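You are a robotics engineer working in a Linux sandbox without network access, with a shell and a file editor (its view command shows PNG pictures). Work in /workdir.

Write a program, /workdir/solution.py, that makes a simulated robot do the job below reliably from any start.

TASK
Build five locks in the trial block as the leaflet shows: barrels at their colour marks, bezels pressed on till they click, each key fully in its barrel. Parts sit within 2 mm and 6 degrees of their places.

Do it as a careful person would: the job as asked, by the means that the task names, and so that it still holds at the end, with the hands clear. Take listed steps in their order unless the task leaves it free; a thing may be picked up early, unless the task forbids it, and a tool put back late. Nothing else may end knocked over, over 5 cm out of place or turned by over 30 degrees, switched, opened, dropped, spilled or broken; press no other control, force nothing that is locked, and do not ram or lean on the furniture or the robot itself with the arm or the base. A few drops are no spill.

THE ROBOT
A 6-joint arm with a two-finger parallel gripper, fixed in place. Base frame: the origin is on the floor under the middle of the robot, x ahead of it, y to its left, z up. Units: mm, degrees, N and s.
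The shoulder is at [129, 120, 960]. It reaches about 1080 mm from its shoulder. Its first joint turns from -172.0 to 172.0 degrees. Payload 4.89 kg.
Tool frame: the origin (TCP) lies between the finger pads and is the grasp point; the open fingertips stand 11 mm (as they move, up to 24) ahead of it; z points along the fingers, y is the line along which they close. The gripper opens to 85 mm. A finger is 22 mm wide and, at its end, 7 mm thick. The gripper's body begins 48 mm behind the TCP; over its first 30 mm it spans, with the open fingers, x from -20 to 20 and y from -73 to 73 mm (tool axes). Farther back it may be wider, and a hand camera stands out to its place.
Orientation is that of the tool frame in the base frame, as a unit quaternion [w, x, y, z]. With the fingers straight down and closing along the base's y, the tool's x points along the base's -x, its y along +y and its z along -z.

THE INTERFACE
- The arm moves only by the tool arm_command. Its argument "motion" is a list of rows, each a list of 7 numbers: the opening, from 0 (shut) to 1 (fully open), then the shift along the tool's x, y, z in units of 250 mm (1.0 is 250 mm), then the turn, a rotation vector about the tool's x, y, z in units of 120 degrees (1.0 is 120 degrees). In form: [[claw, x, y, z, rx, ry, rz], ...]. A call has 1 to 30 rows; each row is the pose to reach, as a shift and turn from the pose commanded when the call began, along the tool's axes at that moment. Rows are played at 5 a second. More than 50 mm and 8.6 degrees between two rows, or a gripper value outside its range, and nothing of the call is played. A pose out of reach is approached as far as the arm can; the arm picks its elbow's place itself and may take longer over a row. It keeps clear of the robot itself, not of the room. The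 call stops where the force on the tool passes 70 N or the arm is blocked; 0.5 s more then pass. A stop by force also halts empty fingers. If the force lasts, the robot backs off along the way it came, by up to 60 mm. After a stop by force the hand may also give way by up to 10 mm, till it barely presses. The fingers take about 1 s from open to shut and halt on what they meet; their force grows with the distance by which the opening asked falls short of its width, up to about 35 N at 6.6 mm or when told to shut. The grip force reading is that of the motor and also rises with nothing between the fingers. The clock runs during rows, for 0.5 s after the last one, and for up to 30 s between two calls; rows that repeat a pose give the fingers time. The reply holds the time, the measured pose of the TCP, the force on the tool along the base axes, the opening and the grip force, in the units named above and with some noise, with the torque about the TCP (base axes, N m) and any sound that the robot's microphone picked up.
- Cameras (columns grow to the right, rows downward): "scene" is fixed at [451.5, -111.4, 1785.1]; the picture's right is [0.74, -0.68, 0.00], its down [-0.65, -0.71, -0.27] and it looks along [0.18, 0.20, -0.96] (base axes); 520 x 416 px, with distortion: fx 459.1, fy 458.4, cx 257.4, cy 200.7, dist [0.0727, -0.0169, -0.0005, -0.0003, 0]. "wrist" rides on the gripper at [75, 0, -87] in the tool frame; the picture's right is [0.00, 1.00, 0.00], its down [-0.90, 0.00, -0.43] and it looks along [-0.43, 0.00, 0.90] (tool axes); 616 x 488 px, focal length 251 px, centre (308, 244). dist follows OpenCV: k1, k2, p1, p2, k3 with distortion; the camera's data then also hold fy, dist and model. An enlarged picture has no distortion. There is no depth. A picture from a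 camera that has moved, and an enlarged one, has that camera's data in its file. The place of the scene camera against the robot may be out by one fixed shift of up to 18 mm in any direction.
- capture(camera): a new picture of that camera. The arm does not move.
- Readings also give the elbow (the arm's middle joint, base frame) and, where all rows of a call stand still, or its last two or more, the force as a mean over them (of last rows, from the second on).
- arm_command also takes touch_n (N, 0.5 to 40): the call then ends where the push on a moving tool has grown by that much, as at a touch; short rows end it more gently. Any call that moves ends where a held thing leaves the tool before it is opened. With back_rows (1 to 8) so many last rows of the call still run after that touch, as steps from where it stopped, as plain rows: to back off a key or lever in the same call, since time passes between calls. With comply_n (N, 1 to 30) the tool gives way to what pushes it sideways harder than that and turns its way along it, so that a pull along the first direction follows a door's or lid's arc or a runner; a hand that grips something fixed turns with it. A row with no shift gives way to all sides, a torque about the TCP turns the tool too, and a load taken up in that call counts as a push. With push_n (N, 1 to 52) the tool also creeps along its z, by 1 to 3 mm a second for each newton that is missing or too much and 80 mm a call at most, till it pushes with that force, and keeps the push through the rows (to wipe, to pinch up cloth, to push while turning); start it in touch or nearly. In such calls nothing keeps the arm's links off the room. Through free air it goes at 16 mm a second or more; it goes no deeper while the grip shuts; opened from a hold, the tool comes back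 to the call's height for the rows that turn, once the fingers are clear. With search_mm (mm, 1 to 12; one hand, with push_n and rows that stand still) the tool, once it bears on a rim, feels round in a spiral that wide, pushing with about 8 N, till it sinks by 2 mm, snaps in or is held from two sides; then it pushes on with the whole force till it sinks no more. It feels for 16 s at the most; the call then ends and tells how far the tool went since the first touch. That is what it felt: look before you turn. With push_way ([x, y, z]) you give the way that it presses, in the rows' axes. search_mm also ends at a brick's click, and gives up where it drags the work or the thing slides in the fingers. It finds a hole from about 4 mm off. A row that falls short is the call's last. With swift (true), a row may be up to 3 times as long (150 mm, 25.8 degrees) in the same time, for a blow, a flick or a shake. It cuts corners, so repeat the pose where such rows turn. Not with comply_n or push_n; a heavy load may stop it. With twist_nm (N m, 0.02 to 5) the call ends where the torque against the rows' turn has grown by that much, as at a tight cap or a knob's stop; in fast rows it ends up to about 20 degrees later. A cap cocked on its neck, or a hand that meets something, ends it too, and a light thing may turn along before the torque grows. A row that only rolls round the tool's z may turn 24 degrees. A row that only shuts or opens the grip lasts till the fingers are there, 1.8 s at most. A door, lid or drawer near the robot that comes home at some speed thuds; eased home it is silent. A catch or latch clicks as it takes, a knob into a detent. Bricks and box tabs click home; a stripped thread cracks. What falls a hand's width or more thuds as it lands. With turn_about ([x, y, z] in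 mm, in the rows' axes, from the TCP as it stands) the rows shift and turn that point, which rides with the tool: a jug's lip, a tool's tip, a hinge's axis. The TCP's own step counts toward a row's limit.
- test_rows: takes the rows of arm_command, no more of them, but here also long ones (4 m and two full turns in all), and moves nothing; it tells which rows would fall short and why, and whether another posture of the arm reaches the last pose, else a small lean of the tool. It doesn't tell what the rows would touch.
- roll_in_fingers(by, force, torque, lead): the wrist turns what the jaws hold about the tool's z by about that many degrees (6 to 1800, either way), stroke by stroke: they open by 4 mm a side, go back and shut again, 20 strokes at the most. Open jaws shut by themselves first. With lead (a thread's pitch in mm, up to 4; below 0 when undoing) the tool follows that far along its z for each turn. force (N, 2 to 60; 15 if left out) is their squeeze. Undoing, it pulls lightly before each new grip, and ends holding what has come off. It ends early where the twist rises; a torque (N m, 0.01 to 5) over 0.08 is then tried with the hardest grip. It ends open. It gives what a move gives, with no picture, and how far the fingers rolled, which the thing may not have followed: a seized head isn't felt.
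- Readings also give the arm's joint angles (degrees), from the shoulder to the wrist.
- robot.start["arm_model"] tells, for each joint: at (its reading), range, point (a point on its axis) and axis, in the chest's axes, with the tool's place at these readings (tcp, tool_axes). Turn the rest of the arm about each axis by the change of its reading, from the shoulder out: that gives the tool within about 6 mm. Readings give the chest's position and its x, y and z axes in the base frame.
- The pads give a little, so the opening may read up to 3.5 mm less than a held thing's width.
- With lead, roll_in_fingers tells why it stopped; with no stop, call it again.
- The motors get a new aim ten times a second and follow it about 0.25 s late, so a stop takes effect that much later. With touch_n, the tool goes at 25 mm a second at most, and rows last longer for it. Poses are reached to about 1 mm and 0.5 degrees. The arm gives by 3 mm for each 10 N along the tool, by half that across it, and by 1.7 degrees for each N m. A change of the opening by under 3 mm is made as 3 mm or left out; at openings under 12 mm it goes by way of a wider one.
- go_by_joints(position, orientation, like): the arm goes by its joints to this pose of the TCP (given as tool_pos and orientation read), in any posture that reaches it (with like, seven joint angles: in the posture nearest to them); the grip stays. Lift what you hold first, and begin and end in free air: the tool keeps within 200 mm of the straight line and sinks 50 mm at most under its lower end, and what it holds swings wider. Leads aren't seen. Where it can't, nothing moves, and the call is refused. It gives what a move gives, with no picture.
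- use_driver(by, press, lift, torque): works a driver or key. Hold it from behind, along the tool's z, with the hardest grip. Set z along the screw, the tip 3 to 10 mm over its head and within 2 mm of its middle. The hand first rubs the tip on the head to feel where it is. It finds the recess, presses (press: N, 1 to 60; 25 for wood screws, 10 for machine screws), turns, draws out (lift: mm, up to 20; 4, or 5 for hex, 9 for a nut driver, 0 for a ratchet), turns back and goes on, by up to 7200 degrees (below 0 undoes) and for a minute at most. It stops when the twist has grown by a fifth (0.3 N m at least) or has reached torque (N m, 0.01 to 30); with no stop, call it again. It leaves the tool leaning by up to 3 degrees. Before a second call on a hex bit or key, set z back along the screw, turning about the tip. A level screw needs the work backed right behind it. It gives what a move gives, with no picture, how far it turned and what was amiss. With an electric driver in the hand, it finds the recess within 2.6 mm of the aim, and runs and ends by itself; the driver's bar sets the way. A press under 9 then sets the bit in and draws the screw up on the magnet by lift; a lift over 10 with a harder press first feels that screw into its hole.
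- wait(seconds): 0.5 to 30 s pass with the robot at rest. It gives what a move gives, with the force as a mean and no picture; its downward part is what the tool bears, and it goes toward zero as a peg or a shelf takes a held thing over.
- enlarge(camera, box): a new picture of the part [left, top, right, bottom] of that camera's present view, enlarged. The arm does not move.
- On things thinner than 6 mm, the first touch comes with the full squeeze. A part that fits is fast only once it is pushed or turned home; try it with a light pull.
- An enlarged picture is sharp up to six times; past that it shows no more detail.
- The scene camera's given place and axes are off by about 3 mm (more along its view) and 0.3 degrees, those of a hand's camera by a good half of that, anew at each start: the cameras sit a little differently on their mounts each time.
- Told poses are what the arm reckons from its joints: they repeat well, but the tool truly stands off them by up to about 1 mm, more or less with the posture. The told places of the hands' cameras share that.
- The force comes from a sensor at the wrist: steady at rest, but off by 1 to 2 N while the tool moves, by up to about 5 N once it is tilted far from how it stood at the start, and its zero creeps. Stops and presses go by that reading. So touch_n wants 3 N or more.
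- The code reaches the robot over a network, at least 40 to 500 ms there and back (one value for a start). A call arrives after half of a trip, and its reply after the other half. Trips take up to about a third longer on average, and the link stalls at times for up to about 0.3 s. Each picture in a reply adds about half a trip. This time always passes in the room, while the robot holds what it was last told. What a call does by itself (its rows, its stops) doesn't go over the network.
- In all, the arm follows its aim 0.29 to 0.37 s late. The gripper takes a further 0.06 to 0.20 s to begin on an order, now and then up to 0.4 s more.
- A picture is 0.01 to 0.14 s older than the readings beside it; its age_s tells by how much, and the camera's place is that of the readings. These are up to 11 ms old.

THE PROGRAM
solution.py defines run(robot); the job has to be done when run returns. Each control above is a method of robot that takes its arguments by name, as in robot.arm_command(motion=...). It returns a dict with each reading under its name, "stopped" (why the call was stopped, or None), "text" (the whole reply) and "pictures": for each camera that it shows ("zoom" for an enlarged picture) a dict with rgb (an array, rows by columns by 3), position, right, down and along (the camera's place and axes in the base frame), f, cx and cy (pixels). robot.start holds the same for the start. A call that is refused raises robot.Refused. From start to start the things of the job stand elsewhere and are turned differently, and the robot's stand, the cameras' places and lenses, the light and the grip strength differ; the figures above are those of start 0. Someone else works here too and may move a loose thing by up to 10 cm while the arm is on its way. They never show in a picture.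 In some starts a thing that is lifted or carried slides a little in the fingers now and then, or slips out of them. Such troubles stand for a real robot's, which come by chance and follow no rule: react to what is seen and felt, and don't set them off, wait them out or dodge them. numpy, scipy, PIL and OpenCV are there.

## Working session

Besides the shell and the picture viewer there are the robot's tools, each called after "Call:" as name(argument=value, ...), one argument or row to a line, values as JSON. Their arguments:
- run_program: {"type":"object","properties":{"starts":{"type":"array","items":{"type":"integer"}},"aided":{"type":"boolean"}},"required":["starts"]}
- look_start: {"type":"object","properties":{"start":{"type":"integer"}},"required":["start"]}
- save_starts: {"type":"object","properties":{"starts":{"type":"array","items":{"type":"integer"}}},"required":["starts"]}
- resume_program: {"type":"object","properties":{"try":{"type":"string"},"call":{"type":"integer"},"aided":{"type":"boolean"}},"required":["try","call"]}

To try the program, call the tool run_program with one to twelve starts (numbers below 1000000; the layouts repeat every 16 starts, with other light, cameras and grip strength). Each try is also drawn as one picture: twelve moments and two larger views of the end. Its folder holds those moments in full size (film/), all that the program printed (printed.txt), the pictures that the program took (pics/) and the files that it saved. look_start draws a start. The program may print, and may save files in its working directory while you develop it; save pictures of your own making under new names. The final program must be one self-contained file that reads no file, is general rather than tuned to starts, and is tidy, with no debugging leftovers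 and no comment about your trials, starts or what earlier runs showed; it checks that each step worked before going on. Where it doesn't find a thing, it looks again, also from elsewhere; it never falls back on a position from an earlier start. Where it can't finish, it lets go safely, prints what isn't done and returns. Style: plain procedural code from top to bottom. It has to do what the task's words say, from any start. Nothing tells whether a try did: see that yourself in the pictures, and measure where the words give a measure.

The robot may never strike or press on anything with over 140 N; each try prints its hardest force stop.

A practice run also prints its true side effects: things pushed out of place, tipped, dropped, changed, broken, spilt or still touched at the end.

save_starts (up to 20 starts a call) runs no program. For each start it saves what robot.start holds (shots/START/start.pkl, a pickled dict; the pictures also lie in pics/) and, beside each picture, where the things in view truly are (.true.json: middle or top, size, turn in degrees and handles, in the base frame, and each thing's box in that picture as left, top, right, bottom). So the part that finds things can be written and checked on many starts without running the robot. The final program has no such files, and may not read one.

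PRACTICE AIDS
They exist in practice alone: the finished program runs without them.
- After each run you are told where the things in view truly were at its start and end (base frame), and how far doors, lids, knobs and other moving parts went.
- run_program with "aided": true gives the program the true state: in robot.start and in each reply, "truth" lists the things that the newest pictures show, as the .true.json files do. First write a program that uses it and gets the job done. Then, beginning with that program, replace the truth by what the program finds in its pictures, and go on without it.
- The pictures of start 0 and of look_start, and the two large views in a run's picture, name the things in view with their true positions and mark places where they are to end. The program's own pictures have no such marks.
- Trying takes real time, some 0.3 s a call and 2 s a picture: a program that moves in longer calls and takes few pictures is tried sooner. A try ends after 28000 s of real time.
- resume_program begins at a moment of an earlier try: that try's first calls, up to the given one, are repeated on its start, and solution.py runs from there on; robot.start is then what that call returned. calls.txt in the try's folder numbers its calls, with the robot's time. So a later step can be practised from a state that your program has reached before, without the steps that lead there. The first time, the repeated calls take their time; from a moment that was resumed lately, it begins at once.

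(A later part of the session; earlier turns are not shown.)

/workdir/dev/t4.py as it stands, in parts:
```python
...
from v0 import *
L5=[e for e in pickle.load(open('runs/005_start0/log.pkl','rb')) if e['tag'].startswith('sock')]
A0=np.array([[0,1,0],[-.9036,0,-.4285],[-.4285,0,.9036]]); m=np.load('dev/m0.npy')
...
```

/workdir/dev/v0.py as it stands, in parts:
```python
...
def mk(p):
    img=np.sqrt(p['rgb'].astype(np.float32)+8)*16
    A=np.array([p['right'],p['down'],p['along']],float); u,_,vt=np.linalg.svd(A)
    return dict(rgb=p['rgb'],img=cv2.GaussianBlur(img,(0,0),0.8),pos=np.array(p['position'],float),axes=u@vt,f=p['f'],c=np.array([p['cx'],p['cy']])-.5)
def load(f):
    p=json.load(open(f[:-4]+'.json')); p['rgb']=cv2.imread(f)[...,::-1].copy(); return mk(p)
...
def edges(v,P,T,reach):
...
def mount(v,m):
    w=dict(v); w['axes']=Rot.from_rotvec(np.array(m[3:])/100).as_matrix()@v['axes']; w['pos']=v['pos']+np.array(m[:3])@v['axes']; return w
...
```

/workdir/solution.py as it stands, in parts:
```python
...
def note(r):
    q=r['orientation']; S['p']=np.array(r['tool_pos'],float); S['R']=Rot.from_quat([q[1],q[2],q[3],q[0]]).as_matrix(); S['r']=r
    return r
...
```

```bash
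cd /workdir; mkdir -p src; cat > src/a_head.py <<'EOF'
"""Builds five locks in the trial block: housings, barrels, bezels, then keys.

Things are found by fitting the edges of their known shapes to pictures of the
wrist camera. Poses are 4 x 4 matrices in the base frame, in mm and degrees. A
part's frame has its origin in the middle of its top, z up and x along its
grooves, slot or blade.
"""
import itertools

import cv2
import numpy as np
from scipy import ndimage
from scipy.spatial.transform import Rotation

X, Y, Z = np.eye(3)
HUES = {"red": 0.0, "yellow": 50.0, "green": 132.0, "blue": 223.0}
COLOURS = (*HUES, "white")

CAMERA_AT = np.array([75.0, 0.0, -87.4])
CAMERA_AXES = np.array([[0, 1, 0], [-0.90358, 0, -0.42842], [-0.42842, 0, 0.90358]])
FULL_OPENING = 85.0

PITCH = 50.0            # from socket to socket
MARK_AHEAD = 30.0       # from a socket to its colour mark
PLATE_TOP = 12.0        # heights over the table
SOCKET_TOP = 34.1


class Trouble(Exception):
    """A step cannot be done."""


# ---------------------------------------------------------------- geometry

def unit(v):
    return v / np.maximum(np.linalg.norm(v, axis=-1, keepdims=True), 1e-9)


def frame(axes=np.eye(3), origin=(0, 0, 0)):
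    pose = np.eye(4)
    pose[:3, :3], pose[:3, 3] = axes, origin
    return pose


def shift(v):
    return frame(origin=v)


def turn(v):
    return frame(Rotation.from_rotvec(np.asarray(v, float), degrees=True).as_matrix())


def inverse(pose):
    return frame(pose[:3, :3].T, -pose[:3, 3] @ pose[:3, :3])


def apply(pose, points):
    return np.asarray(points, float) @ pose[:3, :3].T + pose[:3, 3]


def turn_of(pose):
    return Rotation.from_matrix(pose[:3, :3]).as_rotvec(degrees=True)


def angle(a, b):
    return np.degrees(np.arccos(np.clip(unit(a) @ unit(b), -1, 1)))


def heading(v):
    return np.degrees(np.arctan2(v[1], v[0]))


def wrapped(degrees, period=360.0):
    return (degrees + period / 2) % period - period / 2


def lattice(*ticks):
    return np.stack(np.meshgrid(*ticks, indexing="ij"), -1).reshape(-1, len(ticks))


def span(reach, step):
    return np.arange(-np.round(reach / step), np.round(reach / step) + 1) * step


def hand_down(origin, yaw=0.0):
    """The tool with its fingers down; at yaw 0 the camera is on the robot's side."""
    return shift(origin) @ turn(yaw * Z) @ turn(180 * Y)


def fingertip(opening):
    """How far the fingertips stand ahead of the TCP."""
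    return np.sqrt(57.15 ** 2 - (opening / 2 - 5) ** 2) - 32.9

EOF
cat > src/b_shapes.py <<'EOF'

# ---------------------------------------------------------------- shapes
# An edge sample is a row: point, tangent, the normals of the two faces that
# meet there, and whether they meet in a crease. A solid is a tube (inner and
# outer radius, bottom, top) or a box (middle, half sizes).

def edge_rows(points, tangents, first, second, crease):
    columns = np.broadcast_arrays(points, tangents, first, second)
    return np.column_stack([*columns, np.full(len(points), float(crease))])


def line(a, b, first=Z, second=Z, crease=True, step=1.0):
    a, b = np.asarray(a, float), np.asarray(b, float)
    count = max(1, int(np.linalg.norm(b - a) / step))
    points = a + np.outer((np.arange(count) + 0.5) / count, b - a)
    return edge_rows(points, unit(b - a), first, second, crease)


def outline(corners, z, normal=Z):
    ends = [(*c, z) for c in corners]
    return np.vstack([line(a, b, normal, normal) for a, b in zip(ends, ends[1:] + ends[:1])])


def turned(profile, creases):
    """Edges of a body of revolution; its profile (r, z) runs out over the top and down."""
    profile = np.array(profile, float)
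    normals = unit(np.diff(profile, axis=0)[:, ::-1] * [-1, 1])
    rows = []
    for i, (r, z) in enumerate(profile[1:-1], 1):
        a = np.linspace(0, 2 * np.pi, int(2 * np.pi * r), endpoint=False)
        out = np.column_stack([np.cos(a), np.sin(a), 0 * a])
        faces = [n[0] * out + n[1] * Z for n in normals[i - 1:i + 1]]
        rows.append(edge_rows(r * out + z * Z, np.cross(Z, out), *faces, i in creases))
    for (r, top), (r_next, foot), normal in zip(profile, profile[1:], normals):
        if r == r_next and normal[0] > 0 and top - foot > 2:
            for a in np.arange(0, 360, 10):
                out, left, right = (turn((a + d) * Z)[:3, 0] for d in (0, -5, 5))
                rows.append(line(r * out + top * Z, r * out + foot * Z, left, right, False))
    return np.vstack(rows)


def slab(corners, half, rounding=0.0, step=1.0):
    """Edges of a plate with an outline (x, z), clockwise, that reaches from y = -half to half."""
    corners = np.insert(np.array(corners, float), 1, 0, axis=1)
    ahead = np.roll(corners, -1, axis=0)
    normals = unit(np.cross(ahead - corners, Y))
    rows = []
    for a, b, normal, before in zip(corners, ahead, normals, np.roll(normals, 1, axis=0)):
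        for side in (Y, -Y):
            inset = half * side - 0.25 * rounding * (side + normal)
            rows.append(line(a + inset, b + inset, normal, side, step=step))
        flat = (half - rounding) * Y
        rows.append(line(a - flat, a + flat, before, normal, not rounding, step))
    return np.vstack(rows)


def box(x0, x1, y0, y1, z0, z1):
    low, high = np.array([x0, y0, z0], float), np.array([x1, y1, z1], float)
    return (low + high) / 2, np.abs(high - low) / 2


def shape(edges, tubes=(), boxes=(), **facts):
    return dict(edges=np.vstack(edges), tubes=list(tubes), boxes=list(boxes), **facts)


def distance(form, pose, points):
    """Signed distance of points from the solids of a shape."""
    local = (points - pose[:3, 3]) @ pose[:3, :3]
    least = np.full(local.shape[:-1], np.inf)
    r = np.hypot(local[..., 0], local[..., 1])
    gaps = [np.abs(local - middle) - half for middle, half in form["boxes"]]
    gaps += [np.stack([np.maximum(r - outer, inner - r if inner else -np.inf),
                       np.maximum(local[..., 2] - top, foot - local[..., 2])], -1)
             for inner, outer, foot, top in form["tubes"]]
    for gap in gaps:
        outside = np.sqrt((np.maximum(gap, 0) ** 2).sum(-1))
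        least = np.minimum(least, outside + np.minimum(gap.max(-1), 0))
    return least


def mirrored(half):
    """A whole outline from its half with x > 0."""
    return list(half) + [(-x, v) for x, v in reversed(half)]


def fingers(opening):
    """The sides of the fingers that face the wrist camera, in the tool frame."""
    tip, rows, boxes = fingertip(opening), [], []
    for side in (1, -1):
        pad, strip, back, link = side * (opening / 2 + np.array([0, 1.6, 6.6, 12.5]))
        near, far = tip - 38.05, tip - 4.25
        rows += [line((11, y, near), (11, y, far), X, X) for y in (strip, back)]
        rows += [line((11, strip, z), (11, back, z), X, X, step=0.4) for z in (near, far)]
        boxes += [box(-11.5, 11.5, pad - 0.8 * side, back, -60, tip - 3),
                  box(-13, 9, back, link + 3 * side, -60, tip - 8)]
    return shape(rows, boxes=boxes)


BORE_ARC = [(6.5 * np.cos(a), 6.5 * np.sin(a)) for a in np.radians(np.linspace(34, 90, 7))]
BORE_HALF = mirrored([(8.2, 3.65), *BORE_ARC[:-1]])
BORE = BORE_HALF + [(-x, -y) for x, y in BORE_HALF]
KEY_HEAD = mirrored([(8.6, 0), (10.7, -0.8), (11.6, -3), (12.5, -17.6), (8.5, -23)])
KEY_BLADE = mirrored([(5.1, -23), (5.1, -27), (3.5, -27), (3.5, -34), (2.4, -41.5),
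                      (3.5, -45), (2.4, -52.6), (0.2, -56.3)])

SOCKET = shape(
    [turned([(0, -13.5), (5.7, -13.5), (9.93, -13.5), (9.93, -1.5), (11.33, 0), (14, 0),
             (15, -1), (15, -22), (0, -22)], creases=(1, 3, 4, 5, 6))],
    tubes=[(9.93, 15, -22, -1), (11.33, 14, -2, 0)])
HOUSING = shape(
    [turned([(0, 0), (10.95, 0), (11.5, -0.55), (11.5, -2), (9.5, -2), (9.5, -23.2),
             (8.8, -24), (0, -24)], creases=(1, 2, 3, 6)),
     outline(BORE, 0), outline(BORE, -24, -Z)],
    tubes=[(0, 11.5, -2, -0.4), (0, 9.5, -23.6, 0)], name="housing", length=24.0)
BARREL = shape(
    [turned([(0, 0), (6.9, 0), (7.5, -0.6), (7.5, -4), (6.2, -4), (6.2, -28.2), (5.4, -29),
             (4, -29), (4, -30.6), (3.5, -30.6), (3.5, -33), (0, -33)], creases=(3, 4)),
     outline([(3.85, 1.25), (-3.85, 1.25), (-3.85, -1.25), (3.85, -1.25)], 0)],
    tubes=[(0, 7.5, -4, -0.4), (0, 6.2, -28.6, 0), (0, 3.5, -33, 0)], name="barrel", length=33.0)
BEZEL = shape(
    [turned([(6.2, -1.5), (6.2, 0), (10, -0.2), (12.6, -0.9), (14, -2.2), (14, -9), (12, -9),
             (12, -5), (8, -5), (8, -1.5)], creases=(1, 4, 5, 6, 8))],
    tubes=[(12, 14, -9, -2), (8, 12.6, -5, -0.8), (6.2, 10, -1.5, -0.1)], name="bezel", length=9.0)
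KEY = shape(
    [slab(KEY_HEAD, 3, rounding=1.0), slab(KEY_BLADE, 1)]
    + [line((a[0], y, a[1]), (b[0], y, b[1]), y / 3 * Y, y / 3 * Y)
       for hole in [[(4.1, -2.4), (4.1, -5.6), (-4.1, -5.6), (-4.1, -2.4)]]
       for a, b in zip(hole, hole[1:] + hole[:1]) for y in (3, -3)],
    boxes=[box(-11.4, 11.4, -2.8, 2.8, -19, -0.8), box(-8.5, 8.5, -2.8, 2.8, -22.8, -0.2),
           box(-2.4, 2.4, -1, 1, -53, -22)], name="key", length=56.4)

EOF
cat > src/c_fit.py <<'EOF'

# ---------------------------------------------------------------- pictures and edge fitting

def view_of(picture, position=None):
    """A picture with its camera's data."""
    u, _, vt = np.linalg.svd([picture["right"], picture["down"], picture["along"]])
    rgb = np.asarray(picture["rgb"], np.uint8)
    return dict(rgb=rgb, axes=u @ vt, f=float(picture["f"]), fields={}, hiders=[],
                at=np.array(picture["position"] if position is None else position, float),
                centre=np.array([picture["cx"], picture["cy"]]) - 0.5)


def project(view, points):
    local = (points - view["at"]) @ view["axes"].T
    return view["f"] * local[..., :2] / np.maximum(local[..., 2:], 1) + view["centre"]


def on_level(view, pixels, z):
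    """Where the rays of some pixels meet the height z."""
    flat = (np.asarray(pixels) - view["centre"]) / view["f"]
    rays = flat @ view["axes"][:2] + view["axes"][2]
    return view["at"] + rays * (z - view["at"][2]) / np.minimum(rays[..., 2:], -1e-3)


def in_picture(view, pixels, margin=3):
    return ((pixels > margin) & (pixels < np.array(view["rgb"].shape[1::-1]) - 1 - margin)).all(-1)


def mm_per_pixel(view, point):
    return max((point - view["at"]) @ view["axes"][2], 1) / view["f"]


def sample(image, pixels):
    """Values of an image at a table of pixels."""
    values = cv2.remap(image, pixels.astype(np.float32), None, cv2.INTER_LINEAR)
    return values.reshape(*pixels.shape[:2], -1)


def toned(view):
    """The picture, smoothed, on a scale on which dark and light edges weigh alike."""
    if "toned" not in view["fields"]:
        tones = 16 * np.sqrt(view["rgb"].astype(np.float32) + 8)
        view["fields"]["toned"] = cv2.GaussianBlur(tones, (0, 0), 0.8)
    return view["fields"]["toned"]


def edge_field(view, shrink, blur):
    """Edge directions as doubled angles, of length 1 on a clear edge."""
    if (shrink, blur) not in view["fields"]:
        small = cv2.resize(toned(view), None, fx=1 / shrink, fy=1 / shrink, interpolation=cv2.INTER_AREA)
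        gx, gy = (cv2.Sobel(small, -1, *d) / 8 for d in ((1, 0), (0, 1)))
        xx, yy, xy = (gx * gx).sum(2), (gy * gy).sum(2), (gx * gy).sum(2)
        field = np.dstack([xx - yy, 2 * xy]) / (xx + yy + 14)[..., None]
        view["fields"][shrink, blur] = cv2.GaussianBlur(field, (0, 0), blur) if blur else field
    return view["fields"][shrink, blur]


SIGHT_STEPS = np.array([0.7, 1.3, 2, 3, 4.5, 6, 8, 10, 13, 16, 20, 25, 31, 38, 46, 55])


def seen_edges(view, form, pose, others=(), most=None):
    """Points and tangents, in the shape's frame, of the edges that this view shows."""
    rows = form["edges"]
    sight = apply(inverse(pose), view["at"]) - rows[:, :3]
    first, second = (sight * rows[:, 6:9]).sum(1) > 0, (sight * rows[:, 9:12]).sum(1) > 0
    rows = rows[(first != second) | (first & (rows[:, 12] > 0))]
    if most:
        rows = rows[np.linspace(0, len(rows) - 1, min(len(rows), most)).astype(int)]
    points = apply(pose, rows[:, :3])
    rays = points[:, None] + SIGHT_STEPS[:, None] * unit(view["at"] - points)[:, None]
    clear = np.ones(len(rows), bool)
    for other, place in [(form, pose), *others, *view["hiders"]]:
        if np.linalg.norm(place[:3, 3] - pose[:3, 3]) < 130:
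            clear &= (distance(other, place, rays) > -0.15).all(1)
    return rows[clear, :3], rows[clear, 3:6]


def scan(view, form, pose, offsets, grain, blur=0.0, others=(), most=None):
    """How well the edges match with the shape shifted by each offset, and which share is in view."""
    points, tangents = seen_edges(view, form, pose, others, most)
    if len(points) < 8:
        return np.zeros(len(offsets)), np.zeros(len(offsets))
    points = apply(pose, points)
    shrink = max(1, int(round(grain / mm_per_pixel(view, pose[:3, 3]))))
    way = unit(project(view, points + 0.05 * tangents @ pose[:3, :3].T) - project(view, points))
    wanted = np.column_stack([way[:, 1] ** 2 - way[:, 0] ** 2, -2 * way[:, 0] * way[:, 1]])
    lens = np.vstack([view["f"] * view["axes"][:2] + np.outer(view["centre"] + 0.5, view["axes"][2]),
                      shrink * view["axes"][2]])
    here = ((points - view["at"]) @ lens.T).astype(np.float32)
    moved = (offsets @ lens.T).astype(np.float32)
    depth = moved[:, 2:] + here[:, 2]
    u, v = ((moved[:, k:k + 1] + here[:, k]) / depth - 0.5 for k in (0, 1))
    field = edge_field(view, shrink, blur)
    inside = ((u > 0) & (v > 0) & (u < field.shape[1] - 1) & (v < field.shape[0] - 1)).mean(1)
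    found = cv2.remap(field, u, v, cv2.INTER_LINEAR).reshape(len(offsets), -1)
    return found @ wanted.astype(np.float32).ravel() / len(points), inside


def match(views, form, pose, offsets=np.zeros((1, 3)), grain=0.25, least=0.6, **options):
    """The mean edge match over the views; where under `least` views show the shape it fades."""
    scores, shares = np.sum([scan(v, form, pose, offsets, grain, **options) for v in views], axis=0)
    return scores / np.maximum(shares, least)


def nearest_edges(view, pixels, normals, reach):
    """For each pixel the offset along its normal to the best edge within reach, and its weight."""
    steps = span(reach + 1.5, 0.5 if reach < 6 else 1.0)
    across = normals[:, ::-1] * [1, -1]
    lines = pixels[:, None] + steps[:, None] * normals[:, None]
    tones = sum(sample(toned(view), lines + k * across[:, None]) for k in (-1.5, 0, 1.5)) / 3
    slope = np.linalg.norm(tones[:, 4:] - tones[:, :-4], axis=2) / (steps[4] - steps[0])
    before, middle, after = slope[:, :-2], slope[:, 1:-1], slope[:, 2:]
    steps = steps[3:-3]
    merit = ((middle >= before) & (middle > after)) * middle / (middle + 8) * np.exp(-(steps / reach) ** 2)
    best = np.arange(len(pixels)), merit.argmax(1)
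    a, b, c = before[best], middle[best], after[best]
    fine = np.clip(0.5 * (a - c) / np.minimum(a - 2 * b + c, -1e-6), -0.5, 0.5)
    weight = (merit[best] > 0) * in_picture(view, pixels, reach + 2) * b ** 2 / (b ** 2 + 16)
    return steps[best[1]] + fine * (steps[1] - steps[0]), weight


FREE = (20, 20, 20, 30, 30, 30)
UPRIGHT = (20, 20, 20, 0.01, 0.01, 30)
SHIFT_ONLY = (20, 20, 20, 0.01, 0.01, 0.01)


def fit(views, form, pose, reaches, leeway=FREE, others=(), expected=None):
    """Moves a pose till the shape's edges lie on the pictures' edges.

    reaches: how far (mm) edges are looked for in each round. leeway: how far the pose may
    stray from the expected one, along and about the base axes (or as a 6 x 6 stiffness).
    """
    expected = pose if expected is None else expected
    prior = np.asarray(leeway, float) if np.ndim(leeway) == 2 else np.diag(1 / np.square(leeway))
    for reach in reaches:
        slopes, gaps, weights, widths = [np.zeros((0, 6))], [[]], [[]], [[]]
        for view in views:
            points, tangents = seen_edges(view, form, pose, others)
            if len(points) < 8:
                continue
            points = apply(pose, points)
            pixels = project(view, points)
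            way = project(view, points + 0.05 * tangents @ pose[:3, :3].T) - pixels
            normals = unit(way)[:, ::-1] * [1, -1]
            pixel_reach = max(1.6, reach / mm_per_pixel(view, pose[:3, 3]))
            gap, weight = nearest_edges(view, pixels, normals, pixel_reach)
            slope = np.column_stack([((project(view, points + 0.01 * d) - pixels) * normals).sum(1) / 0.01
                                     for d in (X, Y, Z)])
            slopes.append(np.hstack([slope, np.radians(np.cross(points - pose[:3, 3], slope))]))
            gaps.append(gap)
            weights.append(weight)
            widths.append(np.full(len(gap), pixel_reach / 2.5))
        slopes, gaps, weights, widths = (np.concatenate(a) for a in (slopes, gaps, weights, widths))
        strayed = np.r_[pose[:3, 3] - expected[:3, 3], turn_of(pose @ inverse(expected))]
        step = np.zeros(6)
        for _ in range(4):
            w = weights / (1 + ((gaps - slopes @ step) / widths) ** 2) / (1 + widths ** 2) / 3
            step = np.linalg.solve(slopes.T @ (slopes * w[:, None]) + prior,
                                   slopes.T @ (w * gaps) - prior @ strayed)
        pose = frame(turn(step[3:])[:3, :3] @ pose[:3, :3], pose[:3, 3] + step[:3])
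    return pose

EOF
cat > src/d_marks.py <<'EOF'

# ---------------------------------------------------------------- the block

def hue_and_strength(rgb):
    """Hue in degrees, saturation (0 to 1) and value of an image."""
    return np.moveaxis(cv2.cvtColor(rgb.astype(np.float32), cv2.COLOR_RGB2HSV), -1, 0)


def colour_patches(view, colour):
    """Middles and areas of patches of this colour that lie on a dark ground."""
    hue, strength, value = hue_and_strength(view["rgb"])
    mask = (np.abs(wrapped(hue - HUES[colour])) < 17) & (strength > 0.42) & (value > 60)
    count, labels, stats, middles = cv2.connectedComponentsWithStats(mask.astype(np.uint8))
    patches = []
    for k in np.flatnonzero(stats[1:, 4] > 25) + 1:
        patch = (labels == k).astype(np.uint8)
        rim = cv2.dilate(patch, np.ones((7, 7))) > cv2.dilate(patch, np.ones((3, 3)))
        corners = cv2.minAreaRect(np.argwhere(patch).astype(np.float32))[1]
        full = stats[k, 4] > 0.72 * (corners[0] + 1) * (corners[1] + 1)
        if full and np.median(value[rim]) < 0.65 * np.median(value[patch > 0]):
            patches.append((middles[k], stats[k, 4]))
    return sorted(patches, key=lambda p: -p[1])[:4]


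def find_marks(view):
    """The block's rough frame (middle socket, on the table, x away from the robot) and its colours."""
    patches = [colour_patches(view, colour) for colour in HUES]
    best = None
    for row in itertools.product(*patches):
        areas = np.array([area for _, area in row])
        pixels = np.array([middle for middle, _ in row])
        spots = on_level(view, pixels, view["at"][2] - 1)[:, :2]
        way = np.linalg.svd(spots - spots.mean(0))[2][0]
        way *= np.sign(way[1])
        along = (spots - spots.mean(0)) @ way
        slots = np.round((along - along.min()) / max(np.diff(np.sort(along)).min(), 1e-6))
        if areas.max() > 2.5 * areas.min() or slots.max() > 4 or len(set(slots)) < 4:
            continue
        pitch, first = np.polyfit(slots, along, 1)
        stray = spots - spots.mean(0) - np.outer(first + pitch * slots, way)
        if np.abs(stray).max() < 0.12 * pitch and (best is None or pitch > best[0]):
            best = pitch, pixels, slots, np.append(way, 0)
    if best is None:
        return None
    pitch, pixels, slots, way = best
    spots = on_level(view, pixels, view["at"][2] - PITCH / pitch)
    first = (spots - PITCH * np.outer(slots, way)).mean(0)
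    free = np.array([k for k in range(int(slots.max()) - 4, 5) if k not in slots])
    shown = sample(view["rgb"], project(view, first + PITCH * np.outer(free, way))[None])[0]
    slots = np.append(slots, free[shown.min(1).argmax()])
    ahead = np.cross(way, Z)
    middle = first + PITCH * (slots.min() + 2) * way + MARK_AHEAD * ahead - PLATE_TOP * Z
    return frame(np.column_stack([ahead, way, Z]), middle), [COLOURS[k] for k in np.argsort(slots)]

EOF
cat > dev/t5.py <<'EOF'
import pickle,time
exec(''.join(open('src/'+f).read() for f in ('a_head.py','b_shapes.py','c_fit.py','d_marks.py')))
np.set_printoptions(precision=1,suppress=True)
for s in range(16):
    d=pickle.load(open(f'shots/{s}/start.pkl','rb'))
    o=[]
    for c in ('scene','wrist'):
        r=find_marks(view_of(d['pictures'][c]))
        o.append('None' if r is None else '%s %.0f %s'%(r[0][:3,3],heading(r[0][:3,0]),''.join(k[0] for k in r[1])))
    print(s,*o,sep=' | ')
EOF
python3 dev/t5.py
```

```text
0 | [776.3 -82.1 863.3] 0 wbgyr | None
1 | [799.9 -57.5 896.6] -0 wbgyr | None
2 | None | None
3 | [ 780.6 -148.9  866.1] -0 wbgyr | None
4 | [781.2 -90.6 831.6] 0 wbgyr | [ 788.3 -159.4  787.1] 0 wbgyr
5 | [829.4 -86.2 852. ] -0 wbgyr | None
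6 | [ 851.7 -125.   888. ] 0 wbgyr | None
7 | [868.7 -64.4 889.6] -0 wbgyr | None
8 | [880.  -76.2 860. ] 0 wbgyr | None
9 | [ 880.6 -137.9  853.5] -0 wbgyr | None
10 | None | None
11 | None | None
12 | [ 899.1 -158.9  866.8] -0 wbgyr | None
13 | [877.9 -86.4 856.4] -0 wbgyr | None
14 | [ 867.3 -158.5  849.7] 0 wbgyr | [ 860.1 -161.4  775.6] -0 wbgyr
15 | [ 881.6 -169.1  860.6] -1 wbgyr | None
```

```bash
cd /workdir; cat > dev/lib.py <<'EOF'
import pickle,time,glob,json,sys,os
exec(''.join(open(f).read() for f in sorted(glob.glob('/workdir/src/*.py'))))
np.set_printoptions(precision=2,suppress=True,linewidth=170)
def mont(ims,cols,path,sc=1):
    ims=[cv2.resize(i,None,fx=sc,fy=sc,interpolation=cv2.INTER_AREA) for i in ims]
    while len(ims)%cols: ims.append(np.zeros_like(ims[0]))
    cv2.imwrite(path,np.vstack([np.hstack(ims[i:i+cols]) for i in range(0,len(ims),cols)]))
def overlay(v,items,gain=1):
    im=np.clip(v['rgb'][...,::-1].astype(float)*gain,0,255).astype(np.uint8).copy()
    for k,(form,pose) in enumerate(items):
        P,_=seen_edges(v,form,pose,[o for j,o in enumerate(items) if j!=k])
        for q in project(v,apply(pose,P)):
            if abs(q).max()<2000: cv2.circle(im,(int(round(q[0]*8)),int(round(q[1]*8))),7,(255,0,255),-1,cv2.LINE_AA,3)
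    return im
def loadpic(f):
    p=json.load(open(f[:-4]+'.json')); p['rgb']=cv2.imread(f)[...,::-1].copy(); return p
def v0(p):
    m=np.load('/workdir/dev/m0.npy'); v=view_of(p); v['at']=v['at']+m[:3]@v['axes']; v['axes']=Rotation.from_rotvec(m[3:]/100).as_matrix()@v['axes']; return v
def rectify(v,c,yaw,w,h,s=20,tick=1):
    ex=turn(yaw*Z)[:3,0]; ey=np.cross(ex,Z)
    A,B=np.meshgrid((np.arange(int(w*s))+.5)/s-w/2,(np.arange(int(h*s))+.5)/s-h/2)
    im=sample(v['rgb'][...,::-1].copy(),project(v,np.array(c,float)+A[...,None]*ex+B[...,None]*ey)).copy()
    for k in range(0,w+1,tick): cv2.line(im,(int(k*s),0),(int(k*s),12 if k%(5*tick)==0 else 6),(0,0,255),1)
    for k in range(0,h+1,tick): cv2.line(im,(0,int(k*s)),(12 if k%(5*tick)==0 else 6,int(k*s)),(0,0,255),1)
    return im
EOF
cat > dev/t6.py <<'EOF'
exec(open('dev/lib.py').read())
L=[e for e in pickle.load(open('runs/005_start0/log.pkl','rb')) if e['tag'].startswith('sock')]
V=[v0(e['pic']) for e in L]
for v,y in ((V[2],-59),(V[5],-171),(V[5],-115),(V[6],-3),(V[6],53)):
    p=shift([815,y,774.1]); g=lattice(span(5,.4),span(5,.4),[0]); s=match([v],SOCKET,p,g,grain=.4); p=shift(g[s.argmax()])@p
    p=fit([v],SOCKET,p,[.6,.4,.3,.2],SHIFT_ONLY); print(p[:3,3],s.max(),match([v],SOCKET,p))
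# green mark corners by triangulation
from scipy.optimize import least_squares
for z in (748,749,750,751,752,753):
    o=[]
    for v in (V[0],V[3]):
        hue,st,val=hue_and_strength(v['rgb']); m=((abs(hue-132)<17)&(st>.4)&(val>110)).astype(np.uint8)
        n,lab,stt,_=cv2.connectedComponentsWithStats(m); k=stt[1:,4].argmax()+1
        P=on_level(v,np.argwhere(lab==k)[:,::-1],z); o+=[P[:,0].min(),P[:,0].max(),P[:,1].min(),P[:,1].max()]
    print(z,np.array(o))
for s in (2,10,11):
    v=view_of(pickle.load(open(f'shots/{s}/start.pkl','rb'))['pictures']['scene'])
    print(s,[[(p[0].round().tolist(),int(p[1])) for p in colour_patches(v,c)] for c in HUES])
EOF
python3 dev/t6.py
```

```text
[814.94 -59.38 773.98] 0.8764576927131535 [0.86]
[ 815.1  -171.61  773.64] 0.7906308273474376 [0.78]
[ 814.84 -115.54  774.01] 0.8485178967786273 [0.84]
[810.2  -7.8 774.1] 0.0 [0.]
[814.93  52.62 774.12] 0.8658597469329834 [0.83]
748 [770.15 790.94 -80.05 -44.75 773.09 793.83 -58.54 -40.15]
749 [770.58 791.26 -79.45 -44.36 773.06 793.69 -58.8  -40.51]
750 [771.01 791.57 -78.85 -43.96 773.03 793.54 -59.05 -40.87]
751 [771.45 791.89 -78.26 -43.56 773.   793.4  -59.31 -41.23]
752 [771.88 792.2  -77.66 -43.17 772.98 793.25 -59.57 -41.6 ]
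753 [772.31 792.51 -77.06 -42.77 772.95 793.1  -59.82 -41.96]
2 [[([237.0, 142.0], 145)], [([308.0, 161.0], 152), ([286.0, 149.0], 147), ([243.0, 127.0], 143), ([98.0, 161.0], 43)], [([279.0, 164.0], 110)], [([301.0, 176.0], 141)]]
10 [[([233.0, 163.0], 98)], [([286.0, 194.0], 107), ([271.0, 180.0], 101), ([242.0, 153.0], 96)], [([262.0, 190.0], 76)], [([74.0, 14.0], 243), ([277.0, 204.0], 108)]]
11 [[([185.0, 175.0], 118)], [([174.0, 166.0], 135), ([202.0, 133.0], 130), ([215.0, 117.0], 126), ([229.0, 102.0], 125)], [([212.0, 143.0], 65)], [([225.0, 127.0], 94)]]
```

```bash
cd /workdir; sed -i 's/^PITCH = 50.0 /PITCH = 56.0 /; s/^MARK_AHEAD = 30.0 /MARK_AHEAD = 32.2 /; s/^PLATE_TOP = 12.0 /PLATE_TOP = 14.0 /; s/^SOCKET_TOP = 34.1/SOCKET_TOP = 34.0/' src/a_head.py; sed -i 's/key=lambda p: -p\[1\])\[:4\]/key=lambda p: -p[1])[:9]/' src/d_marks.py; sed -i 's/(15, -22), (0, -22)\]/(15, -20), (0, -20)]/; s/(9.93, 15, -22, -1)/(9.93, 15, -20, -1)/' src/b_shapes.py; python3 dev/t5.py
cat > src/c_motion.py <<'EOF'

# ---------------------------------------------------------------- moving and looking

def note(job, reply):
    w, x, y, z = reply["orientation"]
    job["tool"] = frame(Rotation.from_quat([x, y, z, w]).as_matrix(), reply["tool_pos"])
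    job["reply"] = reply
    return reply


def between(a, b, share):
    return frame(turn(share * turn_of(b @ inverse(a)))[:3, :3] @ a[:3, :3],
                 a[:3, 3] + share * (b[:3, 3] - a[:3, 3]))


def straight(a, b, step=45.0, swing=8.0):
    """Poses for the rows that lead from a to b."""
    count = max(np.linalg.norm(b[:3, 3] - a[:3, 3]) / step,
                np.linalg.norm(turn_of(b @ inverse(a))) / swing, 1)
    count = int(np.ceil(count))
    return [between(a, b, (k + 1) / count) for k in range(count)]


def rows_for(job, poses):
    steps = [inverse(job["aim"]) @ pose for pose in poses]
    return [[job["grip"] / FULL_OPENING, *map(float, s[:3, 3] / 250), *map(float, turn_of(s) / 120)]
            for s in steps]


def play(job, poses, **options):
    """Runs the tool through these poses and keeps track of the pose that is commanded."""
    for first in range(0, len(poses), 30):
        chunk = poses[first:first + 30]
        reply = note(job, job["robot"].arm_command(motion=rows_for(job, chunk), **options))
        off = np.linalg.norm(job["tool"][:3, 3] - chunk[-1][:3, 3])
        if reply["stopped"] or "push_n" in options or off > 3:
            job["aim"] = job["tool"]
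            break
        job["aim"] = between(chunk[-1], job["tool"], 0.25)
    return reply


def move(job, target, step=45.0, **options):
    return play(job, straight(job["aim"], target, step), **options)


def set_grip(job, opening):
    job["grip"] = float(np.clip(opening, 0, FULL_OPENING))
    return play(job, [job["aim"]] * 2)["opening"]


def wrist_view(job, picture):
    """A wrist picture, placed by the tool's reading and the camera's measured mount."""
    view = view_of(picture)
    view["tool"] = frame(view["axes"].T @ CAMERA_AXES, job["tool"][:3, 3])
    view["at"] = apply(view["tool"], job["camera_at"])
    view["hiders"] = [(fingers(job["reply"]["opening"]), view["tool"])]
    return view


def look(job, point, width):
    """An enlarged wrist picture round a point, about `width` mm across."""
    whole = job["robot"].start["pictures"]["wrist"]
    size = np.array(whole["rgb"].shape[1::-1])
    camera = dict(at=apply(job["tool"], job["camera_at"]), axes=CAMERA_AXES @ job["tool"][:3, :3].T,
                  f=whole["f"], centre=size / 2)
    half = size / 2 * np.clip(width / mm_per_pixel(camera, point) / size[0], 1 / 6, 0.9)
    middle = np.clip(project(camera, point), half, size - half)
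    reply = job["robot"].enlarge(camera="wrist", box=[float(v) for v in (*middle - half, *middle + half)])
    return wrist_view(job, reply["pictures"]["zoom"])


def measure_camera_mount(job):
    """Finds where the wrist camera truly sits, from the fingers in its picture."""
    form = fingers(set_grip(job, 40))
    view = look(job, apply(job["tool"], (11, 0, 0)), 75)
    view["hiders"] = []
    offsets = lattice(span(6, 0.4), span(6, 0.4), span(6, 0.4))
    best = offsets[match([view], form, view["tool"], offsets, grain=0.4).argmax()]
    seen = fit([view], form, shift(best) @ view["tool"], (0.6, 0.4, 0.3, 0.2), SHIFT_ONLY)
    if match([view], form, seen)[0] < 0.4:
        raise Trouble("the fingers are not seen in the wrist camera")
    job["camera_at"] = job["camera_at"] - apply(inverse(view["tool"]), seen[:3, 3])

EOF
cat > dev/main_data.py <<'EOF'

import pickle
def run(robot):
    np.set_printoptions(precision=2,suppress=True,linewidth=170)
    job=dict(robot=robot,grip=85.0,camera_at=CAMERA_AT); note(job,robot.start); job['aim']=job['tool']
    D={}
    block,colours=find_marks(view_of(robot.start['pictures']['scene']))
    here=apply(block,(-100,0,0)); move(job,hand_down([*here[:2],job['tool'][2,3]]))
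    pic=robot.capture(camera='wrist')['pictures']['wrist']; D['high']=wrist_view(job,pic)
    block,colours=find_marks(D['high'])
    measure_camera_mount(job); print('cam',job['camera_at']-CAMERA_AT); D['cam']=job['camera_at']
    set_grip(job,85)
    D['sock']=[]
    for yaw in (-90,0,90):
        c=apply(block,(0,0,34)); move(job,hand_down(c+[0,0,70],yaw)); D['sock'].append(look(job,c,75))
    D['survey']=[]
    for u,vs in ((-130,range(-450,451,150)),(-300,range(450,-451,-150))):
        for v in vs:
            move(job,hand_down(apply(block,(u+75,v,178))))
            r=robot.enlarge(camera='wrist',box=[154,30,462,274]); D['survey'].append(wrist_view(job,r['pictures']['zoom']))
    D['block']=block
    for v in [D['high'],*D['sock'],*D['survey']]: v['fields']={}
    pickle.dump(D,open('data.pkl','wb'))
    if FINE:
        for name,kw in (('comply',dict(comply_n=30)),('push',dict(push_n=1))):
            for d in ((0,0,0),(.2,0,0),(.2,0,0),(0,.2,0),(0,-.3,0),(0,0,5),(3,3,0),(0,0,-5)):
                p=job['tool'][:3,3].copy()
                r=note(job,robot.arm_command(motion=[[1,*[k/250 for k in d],0,0,0]]*2,**kw)); print(name,d,job['tool'][:3,3]-p,r['orientation'],r['time_s'])
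EOF
cat src/*.py dev/main_data.py > solution.py; echo 'FINE=True' >> solution.py
```

```text
0 | [813.9 -78.5 752.1] 0 wbgyr | None
1 | [856.7 -93.5 750. ] -0 wbgyr | None
2 | None | None
3 | [ 813.2 -150.7  756.9] -0 wbgyr | None
4 | [ 823.3 -153.9  743.9] 0 wbgyr | [ 816.5 -161.8  740.8] 0 wbgyr
5 | [865.  -75.2 746.8] -0 wbgyr | None
6 | [ 903.9 -105.6  744.1] 0 wbgyr | None
7 | [910.8 -59.7 745.2] -0 wbgyr | None
8 | [922.2 -56.5 736.2] 0 wbgyr | None
9 | [ 909.1 -104.1  744.6] -0 wbgyr | None
10 | None | None
11 | None | None
12 | [ 954.7 -151.4  744.6] -0 wbgyr | None
13 | [ 918.8 -106.   745.9] -0 wbgyr | None
14 | [ 925.1 -154.   744.5] 0 wbgyr | [ 913.  -159.5  738.9] -0 wbgyr
15 | [ 920.6 -163.1  751.3] -1 wbgyr | None
```

Call:
run_program(
  starts=[0],
)

```text
start 0: the program ran to its end; ended at 60 s after 55 calls; force stops 0; side effects: none; picture: runs/009_start0/film.png
truly, at the start (base frame, mm): lock housing middle [723.0, -56.0, 750.0], turned -171.0 degrees; red barrel middle [579.0, 40.0, 756.0], turned 59.0 degrees; lock housing middle [753.0, 167.0, 752.0], turned 24.0 degrees; yellow barrel middle [694.0, 264.0, 756.0], turned 95.0 degrees; lock housing middle [551.0, 124.0, 752.0], turned -27.0 degrees; green barrel middle [668.0, -79.0, 756.0], turned 12.0 degrees; lock housing middle [709.0, -85.0, 752.0], turned 75.0 degrees; blue barrel middle [654.0, 108.0, 764.0], turned -16.0 degrees; lock housing middle [599.0, 248.0, 752.0], turned 122.0 degrees; white barrel middle [583.0, 125.0, 747.0], turned 85.0 degrees; chrome bezel middle [605.0, -57.0, 745.0], turned -122.0 degrees; red trial key middle [731.0, -262.0, 776.0], turned -80.0 degrees; chrome bezel middle [660.0, -198.0, 753.0], turned -44.0 degrees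; yellow trial key middle [749.0, -360.0, 776.0], turned -80.0 degrees; chrome bezel middle [591.0, -237.0, 745.0], turned 153.0 degrees; green trial key middle [723.0, -213.0, 776.0], turned -80.0 degrees
truly, at the end (base frame, mm): lock housing middle [723.0, -56.0, 750.0], turned -171.0 degrees; red barrel middle [579.0, 40.0, 756.0], turned 59.0 degrees; lock housing middle [753.0, 167.0, 752.0], turned 24.0 degrees; yellow barrel middle [694.0, 264.0, 756.0], turned 95.0 degrees; lock housing middle [551.0, 124.0, 752.0], turned -27.0 degrees; green barrel middle [668.0, -79.0, 756.0], turned 12.0 degrees; lock housing middle [709.0, -85.0, 752.0], turned 75.0 degrees; blue barrel middle [654.0, 108.0, 764.0], turned -16.0 degrees; lock housing middle [599.0, 248.0, 752.0], turned 122.0 degrees; white barrel middle [583.0, 125.0, 747.0], turned 85.0 degrees; chrome bezel middle [605.0, -57.0, 745.0], turned -122.0 degrees; red trial key middle [731.0, -262.0, 776.0], turned -80.0 degrees; chrome bezel middle [660.0, -198.0, 753.0], turned -44.0 degrees; yellow trial key middle [749.0, -360.0, 776.0], turned -80.0 degrees; chrome bezel middle [591.0, -237.0, 745.0], turned 153.0 degrees; green trial key middle [723.0, -213.0, 776.0], turned -80.0 degrees
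cam [-0.41  1.15  2.05]
comply (0, 0, 0) [ 0.1  0.2 -0.2] [0.0, -0.001, 1.0, -0.001] 43.7
comply (0.2, 0, 0) [0. 0. 0.] [0.0, -0.001, 1.0, -0.001] 44.8
comply (0.2, 0, 0) [0. 0. 0.] [0.0, -0.001, 1.0, -0.001] 45.9
comply (0, 0.2, 0) [0. 0. 0.] [0.0, -0.001, 1.0, -0.001] 47.0
comply (0, -0.3, 0) [0. 0. 0.] [0.0, -0.001, 1.0, -0.001] 48.1
comply (0, 0, 5) [-0.1  0.  -4. ] [0.0, 0.0, 1.0, -0.001] 49.2
comply (3, 3, 0) [-3.2  3.2 -0.1] [0.0, 0.0, 1.0, -0.001] 50.3
comply (0, 0, -5) [ 0.1 -0.3  4.1] [0.0, 0.0, 1.0, -0.001] 51.4
push (0, 0, 0) [ 0.   0.  -0.1] [0.0, 0.0, 1.0, -0.001] 52.5
push (0.2, 0, 0) [-0.7  0.6 -0.8] [0.0, 0.0, 1.0, -0.001] 53.6
push (0.2, 0, 0) [-0.2  0.1 -1.2] [0.0, 0.0, 1.0, -0.001] 54.7
push (0, 0.2, 0) [0. 0. 0.] [0.0, 0.0, 1.0, -0.001] 55.8
push (0, -0.3, 0) [-0.6 -0.7 -1. ] [0.0, 0.0, 1.0, 0.0] 56.9
push (0, 0, 5) [ 0.1 -0.1 -5.2] [0.0, 0.0, 1.0, -0.001] 58.0
push (3, 3, 0) [-2.2  3.7 -1.4] [0.0, 0.0, 1.0, -0.001] 59.2
push (0, 0, -5) [-0.3  0.2  4.5] [0.0, 0.0, 1.0, -0.001] 60.3
```

```bash
cd /workdir; cat > dev/t6.py <<'EOF'
exec(open('dev/lib.py').read())
ims=[]
for s,c in ((2,(258,153)),(10,(247,176)),(11,(199,160))):
    v=view_of(pickle.load(open(f'shots/{s}/start.pkl','rb'))['pictures']['scene'])
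    print(s,[[(p[0].round().tolist(),int(p[1])) for p in colour_patches(v,c)] for c in HUES][1])
    print(np.dstack(hue_and_strength(v['rgb']))[c[1],c[0]])
    ims.append(cv2.resize(v['rgb'][c[1]-25:c[1]+25,c[0]-25:c[0]+25,::-1],None,fx=6,fy=6,interpolation=0))
mont(ims,3,'pics/a.png')
EOF
python3 dev/t6.py
```

```text
2 [([308.0, 161.0], 152), ([286.0, 149.0], 147), ([243.0, 127.0], 143), ([98.0, 161.0], 43)]
[ 47.14   0.79 231.  ]
10 [([286.0, 194.0], 107), ([271.0, 180.0], 101), ([242.0, 153.0], 96)]
[ 51.34   0.74 254.  ]
11 [([174.0, 166.0], 135), ([202.0, 133.0], 130), ([215.0, 117.0], 126), ([229.0, 102.0], 125)]
[ 46.74   0.75 255.  ]
```

View /workdir/pics/a.png

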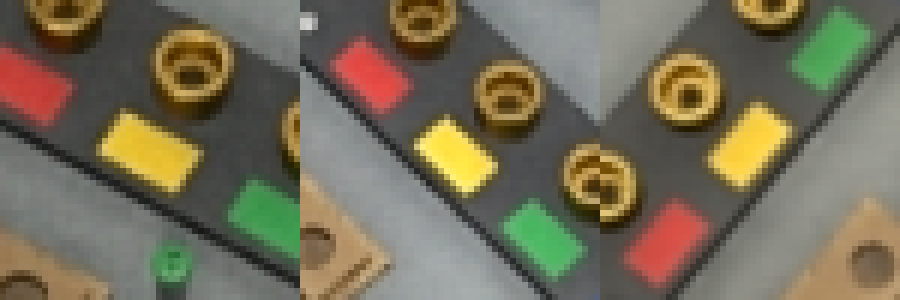

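```bash
cd /workdir; python3 - <<'EOF'
s=open('src/d_marks.py').read()
a=s.index('def colour_patches'); b=s.index('def find_marks')
s=s[:a]+'''def colour_patches(view, colour):
    """Middles and areas of solid patches of this colour that lie on a dark ground."""
    hue, strength, value = hue_and_strength(view["rgb"])
    coloured = (np.abs(wrapped(hue - HUES[colour])) < 17) & (strength > 0.42)
    patches = []
    for darkest in (60, 140):
        _, labels, stats, middles = cv2.connectedComponentsWithStats(np.uint8(coloured & (value > darkest)))
        for k in np.flatnonzero(stats[1:, 4] > 25) + 1:
            patch = np.uint8(labels == k)
            rim = cv2.dilate(patch, np.ones((7, 7))) > cv2.dilate(patch, np.ones((3, 3)))
            sides = np.array(cv2.minAreaRect(np.argwhere(patch).astype(np.float32))[1]) + 1
            known = any(np.linalg.norm(middles[k] - middle) < 2 for middle, _ in patches)
            if (not known and stats[k, 4] > 0.68 * sides.prod()
                    and np.median(value[rim]) < 0.7 * np.median(value[patch > 0])):
                patches.append((middles[k], stats[k, 4]))
    return sorted(patches, key=lambda p: -p[1])[:9]


'''+s[b:]
open('src/d_marks.py','w').write(s)
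EOF
python3 dev/t5.py | awk '{printf "%s; ", $0}' | cut -c1-1500; cat src/*.py dev/main_data.py > solution.py; echo 'FINE=False' >> solution.py
```

```text
0 | [813.9 -78.5 752.1] 0 wbgyr | [813.5 -61.2 740.9] 0 wbgyr; 1 | [856.7 -93.5 750. ] -0 wbgyr | None; 2 | [ 867.9 -208.1  747.5] 0 wbgyr | [ 860.2 -159.6  740.5] -4 bgyrw; 3 | [ 813.2 -150.7  756.9] -0 wbgyr | None; 4 | [ 823.3 -153.9  743.9] 0 wbgyr | [ 816.5 -161.8  740.8] 0 wbgyr; 5 | [865.  -75.2 746.8] -0 wbgyr | None; 6 | [ 903.9 -105.6  744.1] 0 wbgyr | None; 7 | [910.8 -59.7 745.2] -0 wbgyr | None; 8 | [922.2 -56.5 736.2] 0 wbgyr | None; 9 | [ 909.1 -104.1  744.6] -0 wbgyr | None; 10 | [899.9  -3.4 746.7] 0 wbgyr | [916.5  -9.9 738.6] 0 wbgyr; 11 | [ 902.  -114.3  747.3] -0 wbgyr | None; 12 | [ 954.7 -151.4  744.6] -0 wbgyr | None; 13 | [ 918.8 -106.   745.9] -0 wbgyr | [ 914.2 -112.   735.3] -2 wbgyr; 14 | [ 925.1 -154.   744.5] 0 wbgyr | [ 913.  -159.5  738.9] -0 wbgyr; 15 | [ 920.6 -163.1  751.3] -1 wbgyr | None; 
```

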